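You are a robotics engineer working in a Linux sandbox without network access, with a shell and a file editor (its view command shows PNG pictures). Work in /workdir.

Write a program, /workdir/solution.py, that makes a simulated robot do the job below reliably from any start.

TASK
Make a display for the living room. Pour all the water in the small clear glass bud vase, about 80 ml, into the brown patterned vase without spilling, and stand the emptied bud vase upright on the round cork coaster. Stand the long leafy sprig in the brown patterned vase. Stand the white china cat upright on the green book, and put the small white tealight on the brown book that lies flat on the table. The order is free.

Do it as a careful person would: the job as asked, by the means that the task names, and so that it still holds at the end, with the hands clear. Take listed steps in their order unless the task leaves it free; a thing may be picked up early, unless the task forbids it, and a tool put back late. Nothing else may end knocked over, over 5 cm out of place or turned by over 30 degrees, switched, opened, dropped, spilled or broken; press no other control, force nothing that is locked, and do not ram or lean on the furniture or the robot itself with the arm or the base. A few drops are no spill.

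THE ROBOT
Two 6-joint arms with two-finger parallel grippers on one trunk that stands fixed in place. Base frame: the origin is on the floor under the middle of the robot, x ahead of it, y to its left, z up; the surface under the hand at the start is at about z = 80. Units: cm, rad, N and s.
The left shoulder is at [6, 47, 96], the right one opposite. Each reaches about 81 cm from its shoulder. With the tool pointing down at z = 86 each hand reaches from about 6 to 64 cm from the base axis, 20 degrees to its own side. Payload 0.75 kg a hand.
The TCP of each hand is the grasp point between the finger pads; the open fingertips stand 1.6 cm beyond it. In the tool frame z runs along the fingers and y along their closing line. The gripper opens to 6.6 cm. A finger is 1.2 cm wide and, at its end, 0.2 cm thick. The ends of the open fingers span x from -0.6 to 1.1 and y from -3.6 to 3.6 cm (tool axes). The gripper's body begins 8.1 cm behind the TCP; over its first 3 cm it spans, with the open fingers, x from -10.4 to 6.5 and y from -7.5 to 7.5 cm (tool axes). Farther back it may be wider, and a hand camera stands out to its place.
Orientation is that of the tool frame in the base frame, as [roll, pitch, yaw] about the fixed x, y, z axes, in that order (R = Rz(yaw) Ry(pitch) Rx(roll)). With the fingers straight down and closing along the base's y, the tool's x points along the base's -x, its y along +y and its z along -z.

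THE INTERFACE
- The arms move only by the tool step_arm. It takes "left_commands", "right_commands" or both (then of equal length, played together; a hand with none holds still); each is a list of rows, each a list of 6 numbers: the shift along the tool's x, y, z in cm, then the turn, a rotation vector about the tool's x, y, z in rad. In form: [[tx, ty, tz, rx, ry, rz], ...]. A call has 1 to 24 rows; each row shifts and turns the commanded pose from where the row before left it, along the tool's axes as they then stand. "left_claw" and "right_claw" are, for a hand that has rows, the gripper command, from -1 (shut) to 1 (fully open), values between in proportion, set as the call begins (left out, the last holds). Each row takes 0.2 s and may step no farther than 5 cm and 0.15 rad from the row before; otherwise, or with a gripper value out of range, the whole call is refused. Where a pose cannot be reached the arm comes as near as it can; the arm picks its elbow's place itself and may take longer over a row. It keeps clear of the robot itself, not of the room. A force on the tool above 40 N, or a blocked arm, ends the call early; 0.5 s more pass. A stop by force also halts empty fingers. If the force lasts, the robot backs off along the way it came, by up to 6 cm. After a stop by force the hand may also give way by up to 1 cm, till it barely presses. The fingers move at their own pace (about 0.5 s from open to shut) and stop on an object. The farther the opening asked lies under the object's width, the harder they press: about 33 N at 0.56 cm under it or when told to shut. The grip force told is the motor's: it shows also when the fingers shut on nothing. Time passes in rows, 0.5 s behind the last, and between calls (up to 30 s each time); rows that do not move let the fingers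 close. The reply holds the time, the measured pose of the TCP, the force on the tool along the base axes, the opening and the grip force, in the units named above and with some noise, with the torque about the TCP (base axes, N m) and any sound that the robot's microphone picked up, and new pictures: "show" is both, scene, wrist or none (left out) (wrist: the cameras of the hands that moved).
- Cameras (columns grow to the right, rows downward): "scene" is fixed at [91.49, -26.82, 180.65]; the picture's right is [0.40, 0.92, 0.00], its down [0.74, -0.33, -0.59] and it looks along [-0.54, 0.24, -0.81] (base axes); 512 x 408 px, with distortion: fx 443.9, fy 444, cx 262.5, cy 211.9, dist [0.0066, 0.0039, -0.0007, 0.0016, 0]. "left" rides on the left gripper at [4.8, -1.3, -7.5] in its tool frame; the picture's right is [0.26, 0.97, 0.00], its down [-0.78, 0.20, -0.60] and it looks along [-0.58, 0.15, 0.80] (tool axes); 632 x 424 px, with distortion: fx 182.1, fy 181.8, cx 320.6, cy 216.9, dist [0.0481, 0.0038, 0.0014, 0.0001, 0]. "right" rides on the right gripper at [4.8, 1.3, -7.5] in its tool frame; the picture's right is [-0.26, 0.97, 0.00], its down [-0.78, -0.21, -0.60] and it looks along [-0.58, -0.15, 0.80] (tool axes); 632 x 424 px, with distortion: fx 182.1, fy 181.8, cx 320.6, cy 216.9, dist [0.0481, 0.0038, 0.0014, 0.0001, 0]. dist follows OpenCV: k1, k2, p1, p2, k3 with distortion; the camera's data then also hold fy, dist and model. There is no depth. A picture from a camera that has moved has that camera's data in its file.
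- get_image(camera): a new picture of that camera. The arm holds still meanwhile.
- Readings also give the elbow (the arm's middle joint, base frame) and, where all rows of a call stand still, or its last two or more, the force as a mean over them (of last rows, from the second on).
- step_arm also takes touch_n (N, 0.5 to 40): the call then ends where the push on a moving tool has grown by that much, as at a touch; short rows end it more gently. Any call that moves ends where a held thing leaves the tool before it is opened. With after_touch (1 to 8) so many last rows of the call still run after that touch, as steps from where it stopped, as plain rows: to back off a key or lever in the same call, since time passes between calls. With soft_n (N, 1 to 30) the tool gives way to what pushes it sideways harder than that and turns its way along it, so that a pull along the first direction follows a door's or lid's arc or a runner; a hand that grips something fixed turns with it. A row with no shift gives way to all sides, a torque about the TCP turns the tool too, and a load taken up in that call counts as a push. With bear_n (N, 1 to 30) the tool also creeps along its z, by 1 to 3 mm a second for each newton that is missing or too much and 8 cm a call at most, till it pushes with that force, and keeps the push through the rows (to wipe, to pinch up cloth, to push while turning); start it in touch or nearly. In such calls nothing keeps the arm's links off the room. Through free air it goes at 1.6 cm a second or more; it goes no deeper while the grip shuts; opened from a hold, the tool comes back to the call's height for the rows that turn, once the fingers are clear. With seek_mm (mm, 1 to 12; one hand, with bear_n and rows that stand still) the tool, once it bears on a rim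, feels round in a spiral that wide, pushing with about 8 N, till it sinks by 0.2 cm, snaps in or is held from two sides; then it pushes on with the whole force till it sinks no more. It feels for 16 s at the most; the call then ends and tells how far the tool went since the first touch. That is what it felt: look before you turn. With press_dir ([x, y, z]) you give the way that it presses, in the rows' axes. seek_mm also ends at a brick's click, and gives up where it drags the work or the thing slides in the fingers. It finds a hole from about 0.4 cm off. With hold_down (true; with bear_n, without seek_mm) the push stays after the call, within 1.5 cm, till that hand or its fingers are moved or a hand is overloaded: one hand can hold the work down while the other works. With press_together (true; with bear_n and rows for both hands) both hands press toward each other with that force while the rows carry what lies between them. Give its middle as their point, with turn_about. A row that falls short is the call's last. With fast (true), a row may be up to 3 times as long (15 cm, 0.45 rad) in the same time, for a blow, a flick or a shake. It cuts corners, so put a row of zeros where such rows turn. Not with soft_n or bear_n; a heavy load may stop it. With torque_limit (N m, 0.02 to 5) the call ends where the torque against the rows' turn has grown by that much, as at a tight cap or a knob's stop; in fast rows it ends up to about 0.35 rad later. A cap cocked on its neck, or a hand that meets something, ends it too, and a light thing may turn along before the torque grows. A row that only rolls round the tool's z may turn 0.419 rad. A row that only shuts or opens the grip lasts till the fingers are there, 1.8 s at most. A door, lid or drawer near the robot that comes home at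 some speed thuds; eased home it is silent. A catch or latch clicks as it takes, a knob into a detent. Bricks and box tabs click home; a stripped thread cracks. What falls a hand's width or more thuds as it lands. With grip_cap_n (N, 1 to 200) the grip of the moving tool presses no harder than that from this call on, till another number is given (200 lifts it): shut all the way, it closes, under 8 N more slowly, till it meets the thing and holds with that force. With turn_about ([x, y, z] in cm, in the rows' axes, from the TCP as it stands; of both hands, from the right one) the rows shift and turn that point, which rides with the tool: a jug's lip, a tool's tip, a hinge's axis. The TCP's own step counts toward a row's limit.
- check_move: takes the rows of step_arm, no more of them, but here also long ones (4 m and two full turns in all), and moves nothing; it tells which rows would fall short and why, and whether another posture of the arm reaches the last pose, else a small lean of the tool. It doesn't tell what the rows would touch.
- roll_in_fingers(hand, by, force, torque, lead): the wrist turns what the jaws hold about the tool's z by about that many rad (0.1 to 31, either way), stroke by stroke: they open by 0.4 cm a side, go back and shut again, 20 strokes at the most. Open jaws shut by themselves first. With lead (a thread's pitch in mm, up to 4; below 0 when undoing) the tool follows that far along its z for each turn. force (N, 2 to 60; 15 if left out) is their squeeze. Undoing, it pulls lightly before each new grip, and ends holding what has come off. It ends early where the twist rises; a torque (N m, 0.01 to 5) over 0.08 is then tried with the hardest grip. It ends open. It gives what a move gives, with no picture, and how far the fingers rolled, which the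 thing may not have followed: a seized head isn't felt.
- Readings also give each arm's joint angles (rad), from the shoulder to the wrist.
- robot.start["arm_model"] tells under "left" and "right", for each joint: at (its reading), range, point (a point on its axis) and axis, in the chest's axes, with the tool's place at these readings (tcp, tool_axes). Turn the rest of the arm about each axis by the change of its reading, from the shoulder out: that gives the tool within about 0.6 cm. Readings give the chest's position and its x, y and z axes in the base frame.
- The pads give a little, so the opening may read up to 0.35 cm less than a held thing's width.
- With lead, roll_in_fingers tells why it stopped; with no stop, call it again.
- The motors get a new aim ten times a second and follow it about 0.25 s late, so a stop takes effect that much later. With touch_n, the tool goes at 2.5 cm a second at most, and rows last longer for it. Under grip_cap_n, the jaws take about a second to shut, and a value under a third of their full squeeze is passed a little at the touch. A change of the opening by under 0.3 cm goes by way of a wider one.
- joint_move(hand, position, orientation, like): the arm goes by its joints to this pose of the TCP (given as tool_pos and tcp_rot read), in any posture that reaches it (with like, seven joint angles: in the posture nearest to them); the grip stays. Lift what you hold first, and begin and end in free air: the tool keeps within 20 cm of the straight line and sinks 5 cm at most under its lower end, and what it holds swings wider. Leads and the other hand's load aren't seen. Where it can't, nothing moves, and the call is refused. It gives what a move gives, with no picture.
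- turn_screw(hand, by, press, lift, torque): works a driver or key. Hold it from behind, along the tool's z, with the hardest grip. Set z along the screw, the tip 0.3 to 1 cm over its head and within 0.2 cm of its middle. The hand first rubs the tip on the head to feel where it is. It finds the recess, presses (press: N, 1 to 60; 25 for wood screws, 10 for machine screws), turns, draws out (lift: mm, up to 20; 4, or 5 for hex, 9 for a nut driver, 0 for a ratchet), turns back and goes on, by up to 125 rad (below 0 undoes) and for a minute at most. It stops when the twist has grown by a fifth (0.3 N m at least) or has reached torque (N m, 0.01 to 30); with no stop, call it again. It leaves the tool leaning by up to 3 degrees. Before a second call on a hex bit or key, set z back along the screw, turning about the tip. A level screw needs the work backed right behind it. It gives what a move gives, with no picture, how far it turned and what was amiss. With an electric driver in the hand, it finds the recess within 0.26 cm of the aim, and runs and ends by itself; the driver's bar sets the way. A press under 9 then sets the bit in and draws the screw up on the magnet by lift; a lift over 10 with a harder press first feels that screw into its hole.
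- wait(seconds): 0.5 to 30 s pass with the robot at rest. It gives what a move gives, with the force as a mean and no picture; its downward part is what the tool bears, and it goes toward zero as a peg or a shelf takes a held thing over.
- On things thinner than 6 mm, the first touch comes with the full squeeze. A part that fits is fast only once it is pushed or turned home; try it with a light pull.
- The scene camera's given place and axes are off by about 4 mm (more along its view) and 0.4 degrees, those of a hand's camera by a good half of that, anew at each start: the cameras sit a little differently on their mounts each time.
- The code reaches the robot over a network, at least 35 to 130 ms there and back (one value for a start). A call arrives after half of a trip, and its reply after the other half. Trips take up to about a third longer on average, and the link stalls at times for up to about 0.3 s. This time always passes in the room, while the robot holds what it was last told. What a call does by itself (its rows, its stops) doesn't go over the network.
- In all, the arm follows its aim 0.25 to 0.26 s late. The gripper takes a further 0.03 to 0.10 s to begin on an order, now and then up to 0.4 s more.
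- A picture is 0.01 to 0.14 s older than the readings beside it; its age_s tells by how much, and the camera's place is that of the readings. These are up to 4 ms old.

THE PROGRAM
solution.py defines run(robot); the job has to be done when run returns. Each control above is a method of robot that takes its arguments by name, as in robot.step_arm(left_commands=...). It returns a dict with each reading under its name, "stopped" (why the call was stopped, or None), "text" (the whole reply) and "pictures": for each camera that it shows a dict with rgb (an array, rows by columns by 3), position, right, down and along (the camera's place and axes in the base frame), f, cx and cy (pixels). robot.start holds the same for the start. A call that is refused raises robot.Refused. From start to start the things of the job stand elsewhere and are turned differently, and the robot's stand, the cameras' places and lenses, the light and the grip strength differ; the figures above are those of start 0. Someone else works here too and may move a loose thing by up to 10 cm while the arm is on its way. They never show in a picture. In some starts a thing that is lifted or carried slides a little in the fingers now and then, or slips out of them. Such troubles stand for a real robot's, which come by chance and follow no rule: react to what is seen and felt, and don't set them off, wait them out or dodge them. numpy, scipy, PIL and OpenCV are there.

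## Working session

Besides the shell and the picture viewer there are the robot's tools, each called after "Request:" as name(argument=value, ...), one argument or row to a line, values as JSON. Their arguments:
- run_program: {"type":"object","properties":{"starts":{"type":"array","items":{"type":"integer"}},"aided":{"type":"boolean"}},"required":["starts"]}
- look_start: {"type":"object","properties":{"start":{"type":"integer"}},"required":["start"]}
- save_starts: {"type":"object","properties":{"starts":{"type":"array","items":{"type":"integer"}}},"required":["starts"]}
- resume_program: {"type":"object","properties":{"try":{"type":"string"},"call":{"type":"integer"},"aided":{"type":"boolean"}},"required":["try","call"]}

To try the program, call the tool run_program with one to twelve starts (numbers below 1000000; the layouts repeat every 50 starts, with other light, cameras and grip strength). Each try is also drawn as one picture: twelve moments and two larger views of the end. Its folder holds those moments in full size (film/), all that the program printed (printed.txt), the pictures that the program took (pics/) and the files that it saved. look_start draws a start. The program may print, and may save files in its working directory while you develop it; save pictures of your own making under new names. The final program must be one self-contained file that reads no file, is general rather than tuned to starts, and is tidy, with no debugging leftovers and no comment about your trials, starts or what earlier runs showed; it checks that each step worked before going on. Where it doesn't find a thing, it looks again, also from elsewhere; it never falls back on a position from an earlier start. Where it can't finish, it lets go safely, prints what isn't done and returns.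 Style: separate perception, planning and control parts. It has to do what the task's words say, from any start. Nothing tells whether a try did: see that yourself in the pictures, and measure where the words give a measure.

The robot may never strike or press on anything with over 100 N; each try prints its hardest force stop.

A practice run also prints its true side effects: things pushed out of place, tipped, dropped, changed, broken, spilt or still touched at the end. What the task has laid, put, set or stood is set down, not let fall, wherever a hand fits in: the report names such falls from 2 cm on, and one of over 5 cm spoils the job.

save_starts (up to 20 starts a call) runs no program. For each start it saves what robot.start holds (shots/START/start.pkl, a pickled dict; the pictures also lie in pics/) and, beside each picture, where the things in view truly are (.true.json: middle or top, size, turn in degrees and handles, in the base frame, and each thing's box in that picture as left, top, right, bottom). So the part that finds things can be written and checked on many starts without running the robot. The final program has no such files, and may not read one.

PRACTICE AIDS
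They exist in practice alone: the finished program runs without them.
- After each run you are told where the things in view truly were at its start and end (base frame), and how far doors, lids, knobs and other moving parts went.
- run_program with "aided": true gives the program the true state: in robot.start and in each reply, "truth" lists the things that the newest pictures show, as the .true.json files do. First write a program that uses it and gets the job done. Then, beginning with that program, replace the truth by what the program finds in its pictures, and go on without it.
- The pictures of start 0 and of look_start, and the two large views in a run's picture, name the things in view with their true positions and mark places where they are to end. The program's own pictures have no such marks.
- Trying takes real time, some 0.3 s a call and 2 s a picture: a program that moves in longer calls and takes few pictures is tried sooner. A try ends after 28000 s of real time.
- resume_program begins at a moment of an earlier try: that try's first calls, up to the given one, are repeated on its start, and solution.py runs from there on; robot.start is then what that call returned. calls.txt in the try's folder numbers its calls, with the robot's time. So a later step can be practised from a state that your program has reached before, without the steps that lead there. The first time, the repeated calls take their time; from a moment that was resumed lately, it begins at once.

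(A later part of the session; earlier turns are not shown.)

```bash
cd /workdir; cat src/a_geometry.py src/a_things.py src/b_camera.py
```

```text
from dataclasses import dataclass, replace

import cv2
import numpy as np
from scipy.spatial.transform import Rotation

# =====================================================================================
# Geometry and kinematics (cm and rad, in the base frame unless said otherwise)
# =====================================================================================

SIDES = ("right", "left")
OTHER = {"right": "left", "left": "right"}
INWARD = {"right": 1.0, "left": -1.0}
UP = np.array([0.0, 0.0, 1.0])
TABLE = 80.0
UPPER_ARM = np.array([5.955, 0.0, 30.0])
FOREARM = 30.0
HAND = 20.0
JOINT_LOW = np.array([-3.0, -1.75, 0.44, -2.95, -1.75, -2.95])
JOINT_HIGH = np.array([3.0, 1.18, 3.0, 2.95, 2.12, 2.95])
FULL_OPENING = 6.6
# In tool axes: the middle of the finger pads, and about where a hand's camera sits.
PAD = np.array([0.37, 0.0, 0.4])
HAND_CAMERA = np.array([4.8, 0.0, -7.5])
# With the elbow straighter than this, friction in a shoulder and an elbow that turn against
# each other reads as a force near the robot's limit.
STRETCHED = 1.1
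# With the wrist straighter than this, a pose of the tool hardly tells the forearm's twist.
STRAIGHT_WRIST = 0.22


class Trouble(Exception):
    """A step of the job cannot be carried out."""


def unit(v):
    v = np.asarray(v, float)
    return v / np.maximum(np.linalg.norm(v, axis=-1, keepdims=True), 1e-12)


def norm(v):
    return np.linalg.norm(v, axis=-1)


def degrees(*arguments):
    return np.radians(np.arange(*arguments))


def at_height(xy, z):
    return np.array([xy[0], xy[1], z], float)


def heading(angle):
    return np.stack([np.cos(angle), np.sin(angle), np.zeros_like(angle)], -1)


def bearing(v):
    return np.arctan2(v[..., 1], v[..., 0])


def combinations(*values):
    """Every combination of some lists of numbers, as one flat array for each list."""
    return [grid.ravel() for grid in np.meshgrid(*values, indexing="ij")]


def turn(axis, angle):
    """Rotation matrices about a coordinate axis (0, 1 or 2) for any array of angles."""
    angle = np.asarray(angle, float)
    m = np.zeros(angle.shape + (3, 3))
    i, j = (axis + 1) % 3, (axis + 2) % 3
    m[..., axis, axis] = 1
    m[..., i, i] = m[..., j, j] = np.cos(angle)
    m[..., j, i] = np.sin(angle)
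    m[..., i, j] = -m[..., j, i]
    return m


def from_rotvec(v):
    return Rotation.from_rotvec(v).as_matrix()


def to_rotvec(m):
    return Rotation.from_matrix(m).as_rotvec()


def swing(a, b):
    """The least rotation that takes the direction `a` to `b`."""
    axis = np.cross(a, b)
    return from_rotvec(unit(axis) * np.arctan2(norm(axis), np.dot(a, b)))


def tool_axes(yaw, pitch, roll=0.0):
    """The tool heading along `yaw`, dipped by `pitch` below the level, rolled about its fingers."""
    return turn(2, yaw) @ turn(1, np.pi / 2 + np.asarray(pitch)) @ turn(2, roll)


class Chain:
    """The kinematics of one arm in terms of its joint readings.

    `errors` holds the six offsets of the readings, then the shift and the tilt of the shoulder.
    """

    def __init__(self, side, errors=np.zeros(11)):
        self.side = side
        self.offsets = errors[:6]
        self.shoulder = np.array([6.0, -47.0 * INWARD[side], 96.0]) + errors[6:9]
        self.tilt = from_rotvec([errors[9], errors[10], 0.0])

    def outward(self, point):
        """The heading from the shoulder to a point."""
        return bearing(np.asarray(point)[..., :2] - self.shoulder[:2])

    def frames(self, q):
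        """Elbow and wrist points, and the axes of the forearm, the wrist link and the tool."""
        q = q + self.offsets
        waist = self.tilt @ turn(2, q[..., 0])
        elbow = self.shoulder + waist @ turn(1, q[..., 1]) @ UPPER_ARM
        forearm = waist @ turn(1, q[..., 1] + q[..., 2]) @ turn(2, q[..., 3])
        link = forearm @ turn(1, q[..., 4])
        return elbow, elbow + FOREARM * forearm[..., 2], forearm, link, link @ turn(2, q[..., 5])

    def forward(self, q):
        """Position and axes of the TCP for joint readings (any leading shape)."""
        _, wrist, _, _, axes = self.frames(q)
        return wrist + HAND * axes[..., 2], axes

    def inverse(self, position, axes, bend):
        """Elbow-up joint readings for TCP poses (any leading shape), the wrist bent to the side `bend` (1 or -1).

        They are NaN where a pose is out of reach or needs a nearly straight wrist.
        """
        w = (position - HAND * axes[..., 2] - self.shoulder) @ self.tilt
        span, upper = np.maximum(norm(w), 1.0), norm(UPPER_ARM)
        waist = bearing(w)
        lean = np.arctan2(norm(w[..., :2]), w[..., 2])
        lift = lean - np.arccos(np.clip((upper**2 + span**2 - FOREARM**2) / (2 * upper * span), -1, 1))
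        fore = lean + np.arccos(np.clip((FOREARM**2 + span**2 - upper**2) / (2 * FOREARM * span), -1, 1))
        lift = lift - np.arctan2(UPPER_ARM[0], UPPER_ARM[2])
        m = np.swapaxes(self.tilt @ turn(2, waist) @ turn(1, fore), -1, -2) @ axes
        wrist = bend * np.arccos(np.clip(m[..., 2, 2], -1, 1))
        twist = np.arctan2(bend * m[..., 1, 2], bend * m[..., 0, 2])
        rest = np.swapaxes(turn(2, twist) @ turn(1, wrist), -1, -2) @ m
        q = np.stack([waist, lift, fore - lift, twist, wrist, bearing(rest[..., 0])], -1) - self.offsets
        valid = (np.all((q >= JOINT_LOW) & (q <= JOINT_HIGH), -1) & (bend * q[..., 4] >= STRAIGHT_WRIST)
                 & (span < upper + FOREARM - 0.3))
        return np.where(valid[..., None], q, np.nan)


def bend_of(q):
    return 1.0 if q[4] >= 0 else -1.0


NOMINAL = {side: Chain(side) for side in SIDES}


def from_reading(side, angles):
    """The six joint angles, signed alike for both arms, from the robot's list of seven."""
    s = INWARD[side]
    return np.delete(np.array(angles, float), 2) * [s, 1, 1, s, 1, s]


def to_reading(side, q):
    s = INWARD[side]
    return np.insert(q * [s, 1, 1, s, 1, s], 2, 0.0).tolist()


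# =====================================================================================
# The things of the job: their shapes, each in its own axes with the origin under its middle
# =====================================================================================

def beads(*limbs):
    """Balls (x, y, z, radius) strung along limbs, each given by its two end balls and a count."""
    return np.concatenate([np.linspace(first, last, count) for first, last, count in limbs])


def mirrored(balls):
    return np.concatenate([balls, balls * [-1, 1, 1, 1]])


# Round things: (height, radius) from the foot upward.
BUD = np.array([[0, 3.0], [0.5, 3.35], [2.5, 3.4], [4, 3.15], [5, 2.75], [6, 2.2], [7, 1.55], [8, 1.0],
                [9, 0.82], [13, 0.78], [14, 0.95], [15, 1.15]])
VASE = np.array([[0, 3.0], [2, 3.8], [4, 4.3], [6, 4.6], [8, 4.8], [10, 4.9], [12, 4.8], [14, 4.45],
                 [16, 3.9], [18, 3.2], [19, 2.6]])
TEALIGHT = np.array([[0, 1.9], [1.7, 1.9]])
COASTER = np.array([[0, 5.0], [0.6, 5.0]])
ROUND = {"bud vase": BUD, "vase": VASE, "tealight": TEALIGHT, "coaster": COASTER}
GLASS_WALL = 0.24
VASE_MOUTH = 2.25
VASE_DEPTH = 18.1
BOOK = np.array([21.0, 15.0, 2.4])
BOOKS = ("green book", "brown book")

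CAT_HEAD = np.array([0.7, -0.25, 8.45])
CAT = np.concatenate([
    mirrored(beads(([0.45, 0.6, 5.3, 1.9], [1.1, 0.6, 3.9, 1.9], 2),
                   ([1.5, -0.55, 4.85, 0.9], [3.45, -1.2, 0.7, 0.7], 7),
                   ([1.9, 2.0, 2.9, 0.7], [2.8, 1.95, 0.55, 0.55], 4))),
    mirrored(beads(([0.2, 0, 0, 1.85], [0.2, 0, 0, 1.85], 1),
                   ([1.5, 0.25, 0.65, 0.8], [2.15, 0.3, 1.6, 0.3], 3))) + np.r_[CAT_HEAD, 0],
    beads(([0.05, -1.55, -0.35, 0.65], [0.1, -2.05, -0.65, 0.33], 2)) + np.r_[CAT_HEAD, 0]])

# The sprig's origin is the cut end of its stem; z runs toward its tip and x across its leaves.
STEM_RADIUS = 0.25
STEM_HEIGHT = 0.35
BARE_STEM = 19.5
SPRIG_LENGTH = 36.0
LEAVES = np.array([[0.3, 0, 19.5], [1.4, 0, 19.7], [2.7, 0, 20.8], [3.5, 0, 23.6], [2.7, 0, 26.5], [2.3, 0, 29.5],
                   [1.5, 0, 35.6], [-0.2, 0, 33.6], [-1.8, 0, 34.2], [-2.3, 0, 30.5], [-2.7, 0, 27.3],
                   [-3.3, 0, 24.6], [-2.2, 0, 21.8], [-0.3, 0, 21.0]])


@dataclass(frozen=True)
class Pose:
    """Where a thing or a tool is: its origin, and its axes as the columns of a matrix."""

    position: np.ndarray
    axes: np.ndarray

    def __mul__(self, other):
        """`other`, which is given in these axes. Either may hold many poses."""
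        return Pose(self.position + (self.axes @ other.position[..., None])[..., 0], self.axes @ other.axes)

    def __getitem__(self, index):
        return Pose(self.position[index], self.axes[index])

    def __iter__(self):
        return iter((self.position, self.axes))

    def inverse(self):
        back = np.swapaxes(self.axes, -1, -2)
        return Pose(-(back @ self.position[..., None])[..., 0], back)

    def place(self, points):
        return self.position[..., None, :] + np.atleast_2d(points) @ np.swapaxes(self.axes, -1, -2)

    def shifted(self, shift):
        return Pose(self.position + shift, self.axes)

    def backed(self, distance):
        return Pose(self.position - distance * self.axes[..., 2], self.axes)


def standing(position, yaw=0.0):
    position, yaw = np.broadcast_arrays(np.asarray(position, float), np.asarray(yaw, float)[..., None])
    return Pose(position, turn(2, yaw[..., 0]))


def apart(name, a, b):
    """How far any part of a thing lies from itself in two poses, leaving aside a round thing's turn."""
    points = [0 * UP, ROUND[name][-1, 0] * UP] if name in ROUND else surface(name)
    return norm(a.place(points) - b.place(points)).max()


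def rings(profile, count=10):
    """Points round a profile of (height, radius)."""
    around = heading(np.linspace(0, 2 * np.pi, count, endpoint=False))
    return (profile[:, None, 1:] * around + profile[:, None, :1] * UP).reshape(-1, 3)


def box_points(box, spacing=np.inf):
    """Points on the surface of a box; its corners if no spacing is given."""
    ticks = [np.linspace(low, high, 2 + int((high - low) / spacing)) for low, high in box]
    points = np.stack(combinations(*ticks), -1)
    return points[np.any((points == points.min(0)) | (points == points.max(0)), 1)]


def surface(name):
    """Points on the outside of a thing, in its own axes."""
    if name in ROUND:
        return rings(ROUND[name])
    if name in BOOKS:
        return box_points(BOOK[:, None] * [[-0.5, 0.5], [-0.5, 0.5], [0, 1]])
    if name == "cat":
        balls = CAT[::2]
        return (balls[:, None, :3] + balls[:, None, 3:] * np.r_[np.eye(3), -np.eye(3)]).reshape(-1, 3)
    return np.concatenate([np.linspace(0, SPRIG_LENGTH, 16)[:, None] * UP, LEAVES])


# =====================================================================================
# Perception: pictures and calibration
# =====================================================================================

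# Cross-sections of one finger in tool axes: z, the least and greatest x, and the thickness.
FINGER = np.array([[1.6, -0.1, 0.9, 0.2], [0.0, -0.6, 1.3, 0.8], [-4.0, -1.9, 2.25, 2.1],
                   [-4.8, -2.2, 2.95, 2.6], [-6.0, -2.5, 2.95, 2.8], [-7.0, -2.5, 2.3, 2.8]])
FAR = 1000.0


class View:
    """A picture with its camera: `source` is "scene" or the side of the hand that carries it."""

    def __init__(self, source, picture, readings):
        self.source = source
        self.rgb = picture["rgb"]
        self.size = np.array(self.rgb.shape[1::-1])
        self.matrix = np.array([[picture["f"], 0, picture["cx"]],
                                [0, picture.get("fy", picture["f"]), picture["cy"]], [0, 0, 1.0]])
        self.dist = np.array(picture.get("dist", np.zeros(5)), float)
        u, _, vt = np.linalg.svd(np.array([picture["right"], picture["down"], picture["along"]], float).T)
        self.position, self.axes = np.array(picture["position"], float), u @ vt
        self.told = self.position, self.axes
        self.joints = {s: from_reading(s, readings[s + "_joint angles"]) for s in SIDES}
        self.openings = {s: readings[s + "_opening"] for s in SIDES}
        if source != "scene":
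            self.tool = NOMINAL[source].forward(self.joints[source])
        self.horizon = self.free = self.pyramids = None

    def depth(self, points):
        return (np.asarray(points, float) - self.position) @ self.axes[:, 2]

    def project(self, points):
        local = (np.asarray(points, float) - self.position) @ self.axes
        z = np.maximum(local[..., 2], 1e-3)
        x, y = np.clip(local[..., 0] / z, -4, 4), np.clip(local[..., 1] / z, -4, 4)
        k1, k2, p1, p2, k3 = self.dist
        r2 = x * x + y * y
        gain = 1 + r2 * (k1 + r2 * (k2 + r2 * k3))
        u = x * gain + 2 * p1 * x * y + p2 * (r2 + 2 * x * x)
        v = y * gain + p1 * (r2 + 2 * y * y) + 2 * p2 * x * y
        pixels = np.stack([u, v], -1) * np.diag(self.matrix)[:2] + self.matrix[:2, 2]
        return np.where(local[..., 2:] > 1e-3, pixels, -1e4)

    def rays(self, pixels):
        pixels = np.asarray(pixels, float)
        flat = cv2.undistortPointsIter(pixels.reshape(-1, 1, 2), self.matrix, self.dist, None, None,
                                       (cv2.TERM_CRITERIA_COUNT, 20, 0)).reshape(-1, 2)
        return unit(np.c_[flat, np.ones(len(flat))] @ self.axes.T).reshape(pixels.shape[:-1] + (3,))

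    def on_level(self, pixels, z):
        rays = self.rays(pixels)
        return self.position + rays * (z - self.position[2]) / np.minimum(rays[..., 2:], -1e-6)

    def pixel_size(self, points):
        """How many cm a pixel spans at these points, across the line of sight."""
        distance = norm(np.asarray(points, float) - self.position)
        return np.sqrt(distance * np.maximum(self.depth(points), 1e-3)) / self.matrix[0, 0]

    def hide(self, horizon, corners, margin=3):
        """Enter a convex body into `horizon`, which holds for each pixel how far one can see."""
        corners = corners[self.depth(corners) > 0.05]
        if len(corners) >= 3:
            hull = cv2.convexHull(np.rint(self.project(corners)).astype(np.int32))
            mask = cv2.fillConvexPoly(np.zeros(horizon.shape, np.uint8), hull, 1)
            cv2.polylines(mask, [hull], True, 1, 2 * margin)
            np.minimum(horizon, np.float32(norm(corners - self.position).min()), out=horizon, where=mask > 0)

    def mask_robot(self, chains):
        """Mark the pixels that the robot's own arms and fingers cover."""
        self.horizon = np.full(self.rgb.shape[:2], FAR, np.float32)
        for side, chain in chains.items():
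            position, axes = chain.forward(self.joints[side])
            for piece in finger_pieces(self.openings[side]):
                self.hide(self.horizon, position + piece @ axes.T)
            if side == self.source:
                self.horizon[self.horizon < 20] = 0
            else:
                for pose, box in arm_boxes(chain, self.joints[side]):
                    self.hide(self.horizon, pose.place(box_points(box)))
        self.free = (self.horizon == FAR).astype(np.uint8)


def sample(image, pixels, smooth=True):
    """The image's values at any array of pixel positions; zero outside of it."""
    flat = np.asarray(pixels, np.float32).reshape(-1, 2)
    padded = np.concatenate([flat, np.zeros((-len(flat) % 512, 2), np.float32)]).reshape(-1, 512, 2)
    values = cv2.remap(image, padded, None, cv2.INTER_LINEAR if smooth else cv2.INTER_NEAREST)
    return values.reshape((-1,) + image.shape[2:])[:len(flat)].reshape(np.shape(pixels)[:-1] + image.shape[2:])


def blur(image, sigma):
    return cv2.GaussianBlur(image, (0, 0), sigma)


def masked_blur(image, mask, sigma):
    weight = blur(mask, sigma) + 1e-4
    if image.ndim == 3:
        return blur(image * mask[..., None], sigma) / weight[..., None]
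    return blur(image * mask, sigma) / weight


def level_grid(x_range, y_range, step, z):
    x, y = np.meshgrid(np.arange(*x_range, step), np.arange(*y_range, step), indexing="ij")
    return np.stack([x, y, np.full_like(x, z)], -1)


class Calibration:
    """The errors of the joint readings and of the camera mounts, found by bundle adjustment.

    Parameters: shift and turn of the scene camera; then for each arm the errors of its chain
    and the shift and turn of its camera in tool axes.
    """

    ARM_SPREAD = np.r_[0.02, 0.007, 0.007, [0.05] * 3, [0.15] * 3, [0.005] * 2, [0.2] * 3, [0.003] * 3]
    SPREAD = np.r_[[0.6] * 3, [0.008] * 3, ARM_SPREAD, ARM_SPREAD]
    OWN = {"scene": slice(0, 6), "right": slice(6, 23), "left": slice(23, 40)}

    def __init__(self):
        self.values = np.zeros(len(self.SPREAD))

    @property
    def chains(self):
        return {side: Chain(side, self.values[self.OWN[side]]) for side in SIDES}

    def camera_pose(self, view, values):
        position, axes = view.told
        own = values[self.OWN[view.source]]
        if view.source == "scene":
            return position + own[:3], from_rotvec(own[3:]) @ axes
        tcp, tool = Chain(view.source, own).forward(view.joints[view.source])
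        read_tcp, read_tool = view.tool
        return (tcp + tool @ (read_tool.T @ (position - read_tcp) + own[11:14]),
                tool @ from_rotvec(own[14:]) @ read_tool.T @ axes)

    def correct(self, view):
        view.position, view.axes = self.camera_pose(view, self.values)
        view.mask_robot(self.chains)
        return view

    def fit(self, views):
        """Refine the parameters on pictures of the table; tell whether they now agree."""
        for step, search, tolerance in ((0.4, 16, 3.0), (0.2, 6, 1.0)):
            for view in views:
                self.correct(view)
            points, bare, sightings = track_texture(views, step, search)
            if len(points) < 30:
                return False
            agreeing = self.adjust(views, points, bare, *sightings, tolerance)
        for view in views:
            self.correct(view)
        sources = np.array([view.source for view in views])[sightings[0]]
        return all(agreeing[sources == s].sum() >= 60 and agreeing[sources == s].mean() > 0.55 for s in SIDES)

    def pose_jacobian(self, views):
        poses = [self.camera_pose(view, self.values) for view in views]
        jacobian = np.zeros((len(views), 6, len(self.values)))
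        for n, (view, (position, axes)) in enumerate(zip(views, poses)):
            for k in range(len(self.values))[self.OWN[view.source]]:
                moved, turned = self.camera_pose(view, self.values + 1e-5 * np.eye(len(self.values))[k])
                jacobian[n, :, k] = np.r_[moved - position, to_rotvec(turned @ axes.T)] / 1e-5
        return np.array([p for p, _ in poses]), np.array([a for _, a in poses]), jacobian

    def adjust(self, views, points, bare, view_of, point_of, rays, whiten, tolerance, rounds=14):
        """Robust Gauss-Newton over the parameters and the tracked points; `bare` ones lie on the table."""
        count = len(self.values)
        for k in range(rounds):
            positions, axes, pose_jacobian = self.pose_jacobian(views)
            ray = np.einsum("nab,nb->na", axes[view_of], rays)
            slope = ray[:, :2] / ray[:, 2:]
            reach = ray * ((points[point_of, 2] - positions[view_of, 2]) / ray[:, 2])[:, None]
            error = np.einsum("nab,nb->na", whiten, (positions[view_of] + reach - points[point_of])[:, :2])
            motion = np.concatenate([np.tile(np.eye(3), (len(ray), 1, 1)), np.cross(reach[:, None], np.eye(3))], 2)
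            by_value = whiten @ (motion[:, :2] - slope[..., None] * motion[:, 2:]) @ pose_jacobian[view_of]
            by_point = whiten @ np.concatenate([np.tile(-np.eye(2), (len(ray), 1, 1)), slope[..., None]], 2)
            scale = tolerance * max(1.5, 10 * 0.7**k)
            weight = (1 + (error**2).sum(1) / scale**2) ** (-1.0 if k < rounds // 2 else -2.0)

            weighted = by_point.transpose(0, 2, 1) * weight[:, None, None]
            point_hessian = np.tile(0.05 * np.eye(3), (len(points), 1, 1))
            point_gradient, coupling = np.zeros((len(points), 3)), np.zeros((len(points), 3, count))
            np.add.at(point_hessian, point_of, weighted @ by_point)
            np.add.at(point_gradient, point_of, np.einsum("nab,nb->na", weighted, error))
            np.add.at(coupling, point_of, weighted @ by_value)
            height = points[:, 2] - TABLE
            band = tolerance * max(0.1, 0.6 * 0.75**k)
            pull = 0.02 + bare * 0.5 / band**2 / (1 + (height / np.where(height > 0, band, 3 * band))**2)**2
            point_hessian[:, 2, 2] += pull
            point_gradient[:, 2] += pull * height

            solved = np.linalg.solve(point_hessian, np.concatenate([coupling, point_gradient[..., None]], 2))
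            flat = (by_value * weight[:, None, None]).reshape(-1, count).T
            reduced = coupling.reshape(-1, count).T @ solved.reshape(-1, count + 1)
            hessian = flat @ by_value.reshape(-1, count) - reduced[:, :-1] + np.diag(self.SPREAD**-2.0)
            gradient = flat @ error.ravel() - reduced[:, -1] + self.values / self.SPREAD**2
            change = -np.linalg.solve(hessian, gradient)
            self.values = self.values + change
            points = points - solved[..., -1] - solved[..., :-1] @ change
        return weight > 0.3


def table_texture(view, grid):
    """A picture laid onto the table: its fine detail, the cm that a pixel spans (inf: not seen), and where it is bare."""
    pixels = view.project(grid)
    slant = norm(grid - view.position) / abs(view.position[2] - TABLE)
    footprint = view.pixel_size(grid) * slant
    seen = (sample(view.free, pixels, False) * (footprint < 0.7) * (slant < 3)).astype(np.float32)
    image = sample(np.log(view.rgb.astype(np.float32) + 12), pixels)
    detail = masked_blur(image, seen, 1.0) - masked_blur(image, seen, 4.0)
    grey = detail.mean(-1, keepdims=True)
    hue = blur(image - image.mean(-1, keepdims=True), 1.0)
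    usual = np.median(hue[seen > 0], 0) if seen.any() else 0
    bare = (norm(hue - usual) < 0.13) & (np.abs(grey[..., 0]) < 0.12)
    return (grey + 1.5 * (detail - grey)) * seen[..., None], np.where(seen > 0, footprint, np.inf), bare


def track_texture(views, step, search, half=9):
    """Match patches of the table between views.

    Gives the patches' places and, for each sighting, the view, the patch, the ray in camera
    axes and a matrix that weighs an error by how sharply the patch shows it.
    """
    grid = level_grid((22, 95), (-66, 60), step, TABLE)
    textures, footprints, bareness = zip(*(table_texture(view, grid) for view in views))
    kernel = np.ones((2 * half + 5,) * 2, np.uint8)
    footprints = np.array([np.where(cv2.erode(np.isfinite(f).astype(np.uint8), kernel, borderValue=0), f, np.inf)
                           for f in footprints])
    sharpest = footprints.argmin(0)
    tensor = np.zeros(grid.shape[:2] + (3,), np.float32)
    for k, texture in enumerate(textures):
        gx, gy = np.gradient(texture, axis=(0, 1))
        products = np.stack([(gx * gx).sum(-1), (gx * gy).sum(-1), (gy * gy).sum(-1)], -1)
        tensor[sharpest == k] = cv2.blur(products, (2 * half + 1,) * 2)[sharpest == k]
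    a, b, c = np.moveaxis(tensor, -1, 0)
    cornerness = ((a + c) / 2 - np.hypot((a - c) / 2, b)) * (np.isfinite(footprints).sum(0) >= 3)
    padded = [cv2.copyMakeBorder(t, *[search] * 4, cv2.BORDER_CONSTANT) for t in textures]

    points, bare, sightings, cell = [], [], [], int(2.8 / step)
    for top, left in np.ndindex(grid.shape[0] // cell, grid.shape[1] // cell):
        block = cornerness[top * cell:(top + 1) * cell, left * cell:(left + 1) * cell]
        if block.max() <= 0:
            continue
        i, j = np.add(np.unravel_index(block.argmax(), block.shape), (top * cell, left * cell))
        patch = textures[sharpest[i, j]][i - half:i + half + 1, j - half:j + half + 1]
        found = [(sharpest[i, j], np.zeros(2), 0.98)]
        for k in np.flatnonzero(np.isfinite(footprints[:, i, j])):
            if k != sharpest[i, j]:
                window = padded[k][i - half:i + half + 2 * search + 1, j - half:j + half + 2 * search + 1]
                shift, likeness = best_match(window, patch)
                if likeness > 0.65:
                    found.append((k, shift * step, likeness))
        if len(found) < 3:
            continue
        strength, directions = np.linalg.eigh(np.array([[a[i, j], b[i, j]], [b[i, j], c[i, j]]]) / (a + c)[i, j])
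        whiten = (directions * np.sqrt(np.abs(np.where(strength < 0.12, 0.1 * strength, strength)))).T
        for k, shift, likeness in found:
            noise = 0.03 + 0.1 * footprints[k, i, j] + 0.15 * (1 - likeness)
            ray = (grid[i, j] + np.r_[shift, 0] - views[k].position) @ views[k].axes
            sightings.append((k, len(points), ray, whiten / noise))
        points.append(grid[i, j])
        bare.append(bareness[sharpest[i, j]][i - half:i + half + 1, j - half:j + half + 1].mean() > 0.98)
    return np.array(points), np.array(bare), [np.array(column) for column in zip(*sightings)]


def best_match(window, patch):
    """Where a patch fits best, from the window's middle and to a fraction of a pixel, and how well."""
    score = cv2.matchTemplate(window, patch, cv2.TM_CCOEFF_NORMED)
    _, peak, _, (j, i) = cv2.minMaxLoc(score)
    if not (0 < i < score.shape[0] - 1 and 0 < j < score.shape[1] - 1):
        return np.zeros(2), 0.0
    s = score[i - 1:i + 2, j - 1:j + 2]
    cross = (s[2, 2] + s[0, 0] - s[2, 0] - s[0, 2]) / 4
    curvature = [[2 * peak - s[2, 1] - s[0, 1] + 1e-3, -cross], [-cross, 2 * peak - s[1, 2] - s[1, 0] + 1e-3]]
    fraction = np.linalg.lstsq(curvature, [(s[2, 1] - s[0, 1]) / 2, (s[1, 2] - s[1, 0]) / 2], rcond=None)[0]
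    return np.array([i, j]) - np.array(score.shape) // 2 + np.clip(fraction, -1, 1), peak
```

```bash
cd /workdir; cat src/c_finding.py src/c_world.py
```

```text
# =====================================================================================
# Perception: finding a thing by matching its outline and colour in several pictures
# =====================================================================================

# Colours against that of the table's wood, as logs: brightness, red over green, green over blue.
COLOUR_WEIGHTS = np.array([0.25, 1.0, 1.0], np.float32)
TINTS = {name: COLOUR_WEIGHTS * np.array(tint, np.float32) for name, tint in {
    "white": (0.4, -0.24, -0.27), "cork": (0.3, -0.01, 0.06), "shade": (-1.1, 0.06, 0.18),
    "green book": (-0.15, -0.4, 0.0), "brown book": (-0.3, 0.13, 0.02), "leaf": (-0.45, -0.43, 0.18),
    "stem": (-0.5, -0.1, 0.05)}.items()}
LEVELS = 5


def colours(rgb):
    red, green, blue = np.moveaxis(np.log(blur(rgb.astype(np.float32), 0.7) + 8), -1, 0)
    return np.stack([(red + green + blue) / 3, red - green, green - blue], -1) * COLOUR_WEIGHTS


def wood_colour(views):
    """The colour that most of the table has in these pictures."""
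    grid = level_grid((33, 62), (-26, 20), 1.0, TABLE)
    found = [sample(colours(view.rgb), view.project(grid))[sample(view.free, view.project(grid), False) > 0]
             for view in views]
    return np.median(np.concatenate(found), 0)


class Pyramid:
    """An image at several degrees of blur, laid side by side so that one look-up serves them all."""

    def __init__(self, image):
        levels = [image]
        for _ in range(LEVELS - 1):
            levels.append(cv2.pyrDown(levels[-1]))
        self.starts = np.r_[0, np.cumsum([level.shape[1] + 2 for level in levels[:-1]])]
        self.sheet = np.concatenate([cv2.copyMakeBorder(level, 0, len(image) - len(level), 0, 2, cv2.BORDER_REPLICATE)
                                     for level in levels], 1)

    def sample(self, pixels, spread):
        level = np.clip(np.log2(spread / 0.9), 0, LEVELS - 1).astype(int)
        scaled = pixels / 2.0**level[..., None]
        scaled[..., 0] += self.starts[level]
        return sample(self.sheet, scaled)


def prepare(view, wood):
    """Give a view its pyramids: of the colours, and of the direction of lines as a doubled angle."""
    image = colours(view.rgb) - wood
    gy, gx = np.gradient(image * np.float32([4, 0.7, 0.7]), axis=(0, 1))
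    strength = (gx * gx + gy * gy).sum(-1, keepdims=True) + 0.02**2
    lines = np.stack([(gx * gx - gy * gy).sum(-1), 2 * (gx * gy).sum(-1)], -1) / strength
    view.pyramids = Pyramid(image), Pyramid(blur(lines, 0.7))
    return view


@dataclass
class Marks:
    """Where a thing should show in a picture, in its own axes.

    With a tint and tangents they are edges that have the tint on their left; with only a tint,
    spots of that colour; with only tangents, lines of any colour.
    """

    tint: str
    points: np.ndarray
    tangents: np.ndarray = None
    weights: np.ndarray = 1.0


def circle(tint, height, radius, count, weight=1.0):
    outward = heading(np.linspace(0, 2 * np.pi, count, endpoint=False))
    return Marks(tint, radius * outward + height * UP, np.cross(UP, outward), weight / count)


def disc(tint, height, radius, weight=1.0):
    return Marks(tint, rings(np.array([[height, radius / 2], [height, radius]]), 5), None, weight / 10)


def polyline(tint, corners, spacing, weight=1.0):
    steps = np.diff(corners, axis=0)
    gone = np.r_[0, np.cumsum(norm(steps))]
    at = np.arange(spacing / 2, gone[-1], spacing)
    piece = np.searchsorted(gone, at) - 1
    tangents = unit(steps)[piece]
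    return Marks(tint, corners[piece] + (at - gone[piece])[:, None] * tangents, tangents, weight / len(at))


def profile_outline(profile, eyes, spacing, weight=1.0):
    """The two flanks of a round thing as seen from each eye."""
    heights = np.arange(profile[0, 0] + spacing / 2, profile[-1, 0], spacing)
    radii = np.interp(heights, *profile.T)
    slopes = np.gradient(radii, heights)
    cosines = (radii - slopes * (heights - eyes[:, 2:])) / np.maximum(norm(eyes[:, :2]), 1e-3)[:, None]
    angles = np.arccos(np.clip(cosines, -1, 1))
    outward = heading(bearing(eyes)[:, None] + np.concatenate([angles, -angles], 1))
    heights, radii, slopes, cosines = (np.tile(v, 2) for v in (heights, radii, slopes, cosines))
    points = radii[:, None] * outward + heights[:, None] * UP
    tangents = unit(np.cross(outward - slopes[:, None] * UP, points - eyes[:, None]))
    return Marks(None, points, tangents, weight / len(heights) * np.sqrt(np.clip(1 - cosines**2, 0, 1)))


def balls_outline(tint, balls, eye, weight=1.0):
    """The outline of a cluster of balls as seen from one eye."""
    centres, radii = balls[:, None, :3], balls[:, None, 3:]
    rays = unit(centres - eye)
    across = unit(np.cross(rays, [0.3, 0.1, 0.95]))
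    angles = np.linspace(0, 2 * np.pi, 14, endpoint=False)[:, None]
    outward = np.cos(angles) * across + np.sin(angles) * np.cross(rays, across)
    points = (centres + radii * outward).reshape(-1, 3)
    gaps = norm(np.cross(unit(points - eye)[:, None], balls[:, :3] - eye)) - balls[:, 3]
    own = np.repeat(np.arange(len(balls)), len(angles))
    gaps[np.arange(len(points)), own] = 0
    keep = gaps.min(1) > -0.02
    lengths = balls[own, 3] * keep
    return Marks(tint, points[keep], np.cross(outward, rays).reshape(-1, 3)[keep], weight * lengths[keep] / lengths.sum())


def stem_outline(eye, width, weight=1.0):
    """Both sides of the bare stem, and the lack of them beyond its end."""
    along = np.r_[np.arange(-2.75, 3, 0.5), np.arange(3.5, BARE_STEM, 1.0)]
    across = unit(np.cross(UP, eye))
    weights = np.where(along < 0, -0.5, 1.0) * weight / (2 * len(along))
    return Marks("stem", np.concatenate([along[:, None] * UP + side * width * across for side in (1, -1)]),
                 np.repeat([UP, -UP], len(along), 0), np.tile(weights, 2))


def anchor(name, pose):
    """The spot, on what a thing rests on, over which its gist lies."""
    return pose.place(LEAVES.mean(0))[0] - STEM_HEIGHT * UP if name == "sprig" else pose.position


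def gist(name, eyes, blur_size):
    """Marks that show a thing from afar and do not depend on how it is turned."""
    if name == "bud vase":
        return [profile_outline(BUD, eyes, 1.5), circle(None, *BUD[-1], 8, 0.6), circle(None, *BUD[1], 10, 0.4)]
    if name == "vase":
        return [circle("shade", VASE[-1, 0], VASE_MOUTH, 10, 0.5), disc("shade", VASE[-1, 0], 1.2, 0.5)]
    if name == "cat":
        return [Marks("white", np.linspace(3.5, 9, 6)[:, None] * UP, None, 1 / 6)]
    if name == "sprig":
        return [disc("leaf", 0.5, 2.2)]
    if name in BOOKS:
        return [disc(name, BOOK[2], 6.5)]
    tint, (height, radius) = "white" if name == "tealight" else "cork", ROUND[name][-1]
    return [circle(tint, height, radius, 10, 0.6), disc(tint, height, 0.6 * radius, 0.4)]


def outline(name, eyes, blur_size):
    """All the marks of a thing; `eyes` are the camera's places in its axes, one for each pose tried."""
    eye = eyes.mean(0)
    if name == "bud vase":
        wall = BUD - [0, GLASS_WALL / 2]
        return [profile_outline(wall, eyes, 0.5), circle(None, *BUD[-1], 16, 0.4), circle(None, *wall[1], 24, 0.2)]
    if name == "vase":
        return [circle("shade", VASE[-1, 0], VASE_MOUTH, 24, 0.7), disc("shade", VASE[-1, 0], 1.2, 0.2),
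                profile_outline(VASE, eyes, 0.8, 0.6)]
    if name == "cat":
        return [balls_outline("white", CAT, eye, 0.8), Marks("white", CAT[::3, :3], None, 0.2 / len(CAT[::3]))]
    if name == "sprig":
        return [stem_outline(eye, np.hypot(STEM_RADIUS, 0.8 * blur_size), 0.6),
                polyline("leaf", LEAVES if eye[1] < 0 else LEAVES[::-1], 0.7, 0.4),
                Marks("leaf", 0.5 * (LEAVES + LEAVES.mean(0)), None, 0.1 / len(LEAVES))]
    if name in BOOKS:
        corners = BOOK * [[0.5, 0.5, 1], [-0.5, 0.5, 1], [-0.5, -0.5, 1], [0.5, -0.5, 1], [0.5, 0.5, 1]]
        return [polyline(name, corners, 1.5, 0.45), polyline(None, corners, 1.5, 0.45), disc(name, BOOK[2], 6.5, 0.1)]
    tint, (height, radius) = "white" if name == "tealight" else "cork", ROUND[name][-1]
    return [circle(tint, height, radius, 24, 0.75), disc(tint, height, 0.6 * radius, 0.25)]


def evidence(view, horizon, marks, poses, tolerance):
    """For each pose: how much one picture speaks for the marks, and how much of them it shows."""
    points = poses.place(marks.points)
    pixels, size = view.project(points), view.pixel_size(points)
    spread = np.maximum(tolerance / size, 1.2)
    distance = norm(points - view.position)
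    weights = marks.weights / (1 + (size / 0.25)**2)
    tones, lines = view.pyramids
    if marks.tangents is None:
        tint = TINTS[marks.tint]
        value = 1.2 * np.exp(-1.7 * ((tones.sample(pixels, spread) - tint)**2).sum(-1) / (tint @ tint)) - 0.2
        probes = [pixels]
    else:
        along = unit(view.project(poses.place(marks.points + 0.05 * marks.tangents)) - pixels)
        left = along[..., ::-1] * [1, -1]
        probes = [pixels + spread[..., None] * left, pixels - spread[..., None] * left]
        if marks.tint is None:
            doubled = np.stack([left[..., 0]**2 - left[..., 1]**2, 2 * left[..., 0] * left[..., 1]], -1)
            value = (lines.sample(pixels, spread) * doubled).sum(-1)
        else:
            tint, step = TINTS[marks.tint], tones.sample(probes[0], spread) - tones.sample(probes[1], spread)
            value = step @ unit(tint) / np.sqrt((step**2).sum(-1) + 0.4 * (tint @ tint))
    for probe in probes:
        weights = weights * (sample(horizon, probe, False) > distance)
    return (weights * value).sum(-1), np.maximum(weights, 0).sum(-1)


@dataclass
class Sighting:
    """A thing's likeliest pose; `score` is near 1 for a perfect match, `shown` counts whole good views of it."""

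    pose: Pose
    score: float
    shown: float


class Matcher:
    """Rates poses of one thing against some pictures, in which other things may hide it."""

    def __init__(self, name, views, others):
        self.name, self.views = name, views
        self.horizons = [view.horizon.copy() for view in views]
        for view, horizon in zip(views, self.horizons):
            for other, pose in others.items():
                if other != name and (other in ("vase", "cat", "sprig") or (other, name) == ("bud vase", "coaster")):
                    view.hide(horizon, pose.place(LEAVES if other == "sprig" else surface(other)), 1)

    def rate(self, poses, tolerance, marks_of=outline):
        """Score and `shown` for many poses, which may be off by about `tolerance`."""
        total, shown = np.zeros((2, len(poses.position)))
        for view, horizon in zip(self.views, self.horizons):
            eyes = poses.inverse().place(view.position)[:, 0]
            blur_size = max(tolerance, 1.2 * view.pixel_size(poses.position.mean(0)))
            for marks in marks_of(self.name, eyes, blur_size):
                found = evidence(view, horizon, marks, poses, tolerance)
                total, shown = total + found[0], shown + found[1]
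        return total / (shown + 0.15), shown

    def climb(self, vary, start, pull, tolerances=(0.5, 0.25, 0.12, 0.06)):
        """Climb to the best pose. `vary` makes poses from rows of numbers, each about a shift in cm.

        `pull` holds the numbers near zero where the pictures say little about them.
        """
        moves = np.stack(combinations(*[[0, -1, 1]] * len(start)), -1)
        moves, values = moves[np.abs(moves).sum(1) <= 2], np.array(start, float)
        for tolerance in tolerances:
            for _ in range(6):
                tried = values + 0.7 * tolerance * moves
                scores, shown = self.rate(vary(tried), max(tolerance, 0.1))
                best = np.argmax(scores - (pull * tried**2).sum(1))
                values = tried[best]
                if best == 0:
                    break
        return Sighting(vary(values[None])[0], scores[best], shown[best])

    def resting(self, pose, pull=0.0):
        """Refine the pose of a thing that rests on something level."""
        points = pose.place(surface(self.name))
        pivot = points.mean(0)
        lever = norm((points - pivot)[:, :2]).mean()

        def vary(rows):
            spin = turn(2, rows[:, 2:].sum(1) / lever)
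            return Pose(pivot + np.c_[rows[:, :2], 0 * rows[:, 0]] + spin @ (pose.position - pivot), spin @ pose.axes)

        return self.climb(vary, np.zeros(2 if self.name in ROUND else 3), pull)

    def held(self, pose, pivot):
        """Refine the pose of a thing that may have slid along its own axis and tipped about `pivot`."""
        lever = 15.0 if self.name == "sprig" else 8.0

        def vary(rows):
            tip = from_rotvec(rows[:, 3:] @ pose.axes[:, :2].T / lever)
            return Pose(pivot + (tip @ (pose.position - pivot + rows[:, :3] @ pose.axes.T)[..., None])[..., 0],
                        tip @ pose.axes)

        pull = np.array([0.08, 0.08, 0.015, 0.015, 0.015])
        tips = np.arange(-4, 4.1, 1.0) if self.name == "sprig" else [0]
        seeds = np.stack(combinations([0], [0], np.arange(-3, 1.6, 0.75), tips, tips), -1)
        scores = self.rate(vary(seeds), 0.5)[0] - (0.3 * pull * seeds**2).sum(1)
        return self.climb(vary, seeds[scores.argmax()], pull)

    def guesses(self, spot):
        """Poses that put the thing's gist near a spot, in groups that are turned alike."""
        if self.name in ROUND:
            reach, step, yaws = 0.6, 0.6, [0.0]
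        elif self.name in BOOKS:
            reach, step, yaws = 3.0, 1.0, degrees(0, 180, 7.5)
        else:
            reach, step, yaws = (1.6, 0.8, degrees(0, 360, 20)) if self.name == "cat" else (2.4, 0.8, degrees(0, 360, 5))
        spots = spot + level_grid((-reach, reach + 0.1), (-reach, reach + 0.1), step, 0).reshape(-1, 3)
        groups = [standing(spots, yaw) for yaw in yaws]
        if self.name == "sprig":
            return [group * Pose(np.array([0, LEAVES[:, 2].mean(), STEM_HEIGHT]), turn(0, np.pi / 2)) for group in groups]
        return groups

    def search(self, spots, like=None, count=3):
        """The best match at the likeliest few of some spots, or at any of them if turned `like` a known pose."""
        scores = self.rate(standing(spots), 0.6, gist)[0]
        sightings = []
        if like is not None:
            shifted = Pose(spots + (like.position - anchor(self.name, like)), np.tile(like.axes, (len(spots), 1, 1)))
            sightings.append(self.resting(shifted[self.rate(shifted, 0.6)[0].argmax()]))
        while len(sightings) < count and scores.max() > (0.5 * sightings[0].score if sightings else -1):
            spot = spots[scores.argmax()]
            fits, group = max(((self.rate(group, 0.6)[0], group) for group in self.guesses(spot)),
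                              key=lambda rated: rated[0].max())
            pose = group[fits.argmax()]
            sides_up = [pose, pose * standing(np.zeros(3), np.pi)] if self.name == "sprig" else [pose]
            sightings.append(max((self.resting(start) for start in sides_up), key=lambda sighting: sighting.score))
            scores[norm(spots - spot) < (8 if self.name in BOOKS + ("sprig",) else 3)] = -1
        return max(sightings, key=lambda sighting: sighting.score)


# =====================================================================================
# Perception: what is known of the things
# =====================================================================================

# The score from which a match counts as the thing, in the order in which they are looked for.
FOUND = {"vase": 0.38, "green book": 0.42, "brown book": 0.36, "cat": 0.28, "tealight": 0.5, "coaster": 0.4,
         "sprig": 0.3, "bud vase": 0.3}
# The share of that score which is enough where the thing is expected.
FAINT = 0.6
WATER_LINE = 0.39
LEAVES_SEEN = 0.15
NEARBY = 13.0
WORK_AREA = (24.0, 72.0), (-56.0, 52.0)
GOALS = {"cat": "green book", "tealight": "brown book", "bud vase": "coaster"}


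@dataclass
class Load:
    """A thing in the fingers: its pose in tool axes, and the pose from which it was picked up."""

    name: str
    pose: Pose
    origin: Pose


class World:
    """Where the things rest, how the held ones sit in the fingers, and which ones have gone missing."""

    def __init__(self, calibration):
        self.calibration = calibration
        self.things, self.loads, self.missing = {}, {}, set(FOUND)
        self.woods, self.bare, self.planted = {}, None, False

    def learn(self, views):
        """Take in the first pictures of the table: its colour, its bare places and the things on it."""
        self.woods = {source: wood_colour([view for view in views if view.source == source])
                      for source in ("scene",) + SIDES}
        self.bare = self.bare_spots(views)
        for name in FOUND:
            self.search(name, views)

    def holder(self, name):
        return next((side for side, load in self.loads.items() if load.name == name), None)

    def tool(self, side, joints):
        return Pose(*self.calibration.chains[side].forward(joints[side]))

    def pose_of(self, name, joints):
        side = self.holder(name)
        return self.things[name] if side is None else self.tool(side, joints) * self.loads[side].pose

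    def matcher(self, name, views):
        for view in views:
            if view.pyramids is None:
                prepare(view, self.woods[view.source])
        held = {load.name: self.pose_of(load.name, views[-1].joints) for load in self.loads.values()}
        return Matcher(name, views, {**self.things, **held})

    def top_of(self, name):
        """The middle of the upper side of a book, the coaster or the vase."""
        return self.things[name].position + (BOOK[2] if name in BOOKS else ROUND[name][-1, 0]) * UP

    def over(self, support, points, margin=0.0):
        """Which of the points lie over a book or the coaster, by a margin."""
        local = self.things[support].inverse().place(points)[:, :2]
        if support in BOOKS:
            return np.all(np.abs(local) < BOOK[:2] / 2 - margin, 1)
        return norm(local) < ROUND[support][-1, 1] - margin

    def spots(self, name, reach):
        """Places where a thing could rest within reach of where it was, or anywhere if that isn't known."""
        spots = level_grid(*WORK_AREA, 1.5 if name in BOOKS else 0.8, TABLE).reshape(-1, 3)
        if name in self.things and np.isfinite(reach):
            distances = norm((spots - anchor(name, self.things[name]))[:, :2])
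            spots = spots[distances < distances.min() + reach]
        for other, pose in self.things.items():
            if other == name or other in self.missing:
                continue
            if other in GOALS.values() and name not in GOALS.values():
                spots[self.over(other, spots), 2] = self.top_of(other)[2]
            elif other in ("vase", "cat", "tealight") and name not in GOALS.values():
                spots = spots[norm((spots - pose.position)[:, :2]) > (6.0 if other == "vase" else 3.0)]
        return spots

    def search(self, name, views, reach=np.inf):
        """Look for a missing thing; tell whether it was found."""
        like = self.things[name] if np.isfinite(reach) else None
        sighting = self.matcher(name, views).search(self.spots(name, reach), like)
        if sighting.score >= FOUND[name]:
            self.things[name] = sighting.pose
            self.missing.discard(name)
        return name not in self.missing

    def follow(self, name, views, measure):
        """Check that a resting thing is still there, else find it nearby. With `measure`, refine its pose."""
        matcher, plain, faint = self.matcher(name, views), FOUND[name], FAINT * FOUND[name]
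        here = matcher.resting(self.things[name], pull=0.08)
        if here.score < (plain + 0.08 if measure else faint) and here.shown > 0.3:
            there = matcher.search(self.spots(name, NEARBY), self.things[name])
            if there.score > max(plain, here.score + 0.12) and there.shown > 0.3:
                here, measure = there, True
            elif here.score < faint:
                self.missing.add(name)
        if here.score >= plain:
            self.missing.discard(name)
        if measure and here.score >= faint and here.shown > 0.3:
            self.things[name] = here.pose

    def follow_load(self, side, views):
        """Measure how a held thing sits in the fingers."""
        load, tool = self.loads[side], self.tool(side, views[-1].joints)
        sighting = self.matcher(load.name, views).held(tool * load.pose, tool.place(PAD)[0])
        if sighting.score >= FAINT * FOUND[load.name]:
            load.pose = tool.inverse() * sighting.pose
            self.missing.discard(load.name)
        else:
            self.missing.add(load.name)

    def observe(self, views, focus):
        """Check everything against new pictures, measure the things in `focus`, and tell how far any has moved."""
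        before = {**self.things, **{load.name: load.pose for load in self.loads.values()}}
        for side, load in self.loads.items():
            if load.name in focus:
                self.follow_load(side, views)
        for name in self.things:
            self.follow(name, views, name in focus)
        after = {**self.things, **{load.name: load.pose for load in self.loads.values()}}
        return max(apart(name, before[name], after[name]) for name in before)

    def drop(self, side, joints):
        """Note that a load has left the fingers: it is missing, somewhere under the hand."""
        load, pose = self.loads[side], self.pose_of(self.loads[side].name, joints)
        middle = surface(load.name).mean(0)
        del self.loads[side]
        if self.holder(load.name) is None:
            self.things[load.name] = load.origin.shifted((pose.place(middle) - load.origin.place(middle))[0] * [1, 1, 0])
            self.missing.add(load.name)
            if load.name == "sprig":
                self.planted = norm((pose.position - self.things["vase"].position)[:2]) < 5

    def at_goal(self, name):
        """Whether a thing was last seen upright, well within the thing that it belongs on."""
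        if name not in self.things or GOALS[name] not in self.things or name in self.missing:
            return False
        foot = self.things[name].position
        return bool(self.over(GOALS[name], foot, 3.0)[0]) and abs(foot[2] - self.top_of(GOALS[name])[2]) < 0.3

    def water_line(self, views):
        """How plainly the pictures show a water level in the held bud vase."""
        pose = self.pose_of("bud vase", views[-1].joints)
        levels = standing(pose.place(np.arange(2.0, 4.5, 0.15)[:, None] * UP))
        ring = circle(None, 0.0, BUD[:, 1].max() - 2 * GLASS_WALL, 32)
        return self.matcher("bud vase", views).rate(levels, 0.15, lambda *_: [ring])[0].max()

    def leaves_over_vase(self, views):
        """How plainly the pictures show the sprig's leaves standing out of the vase."""
        middle = self.top_of("vase") + (LEAVES[:, 2].mean() - VASE_DEPTH) * UP
        spots = level_grid(*(middle[:2, None] + [-5.6, 5.7]), 0.8, middle[2]).reshape(-1, 3)
        column = Marks("leaf", np.linspace(-3, 3, 7)[:, None] * UP, None, 1 / 7)
        return self.matcher("sprig", views).rate(standing(spots), 0.4, lambda *_: [column])[0].max()

    def bare_spots(self, views):
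        """Places on the table where the pictures show nothing but wood, away from its edges."""
        grid = level_grid(*WORK_AREA, 1.0, TABLE)
        wood = np.zeros(grid.shape[:2], np.uint8)
        for view in views:
            pixels = view.project(grid)
            tone = sample(colours(view.rgb) - self.woods[view.source], pixels)
            wood += (norm(tone) < 0.09) & (sample(view.free, pixels, False) > 0)
        roomy = cv2.erode((wood > 0).astype(np.uint8), np.ones((9, 9), np.uint8), borderValue=0)
        return grid[::2, ::2][roomy[::2, ::2] > 0]
```

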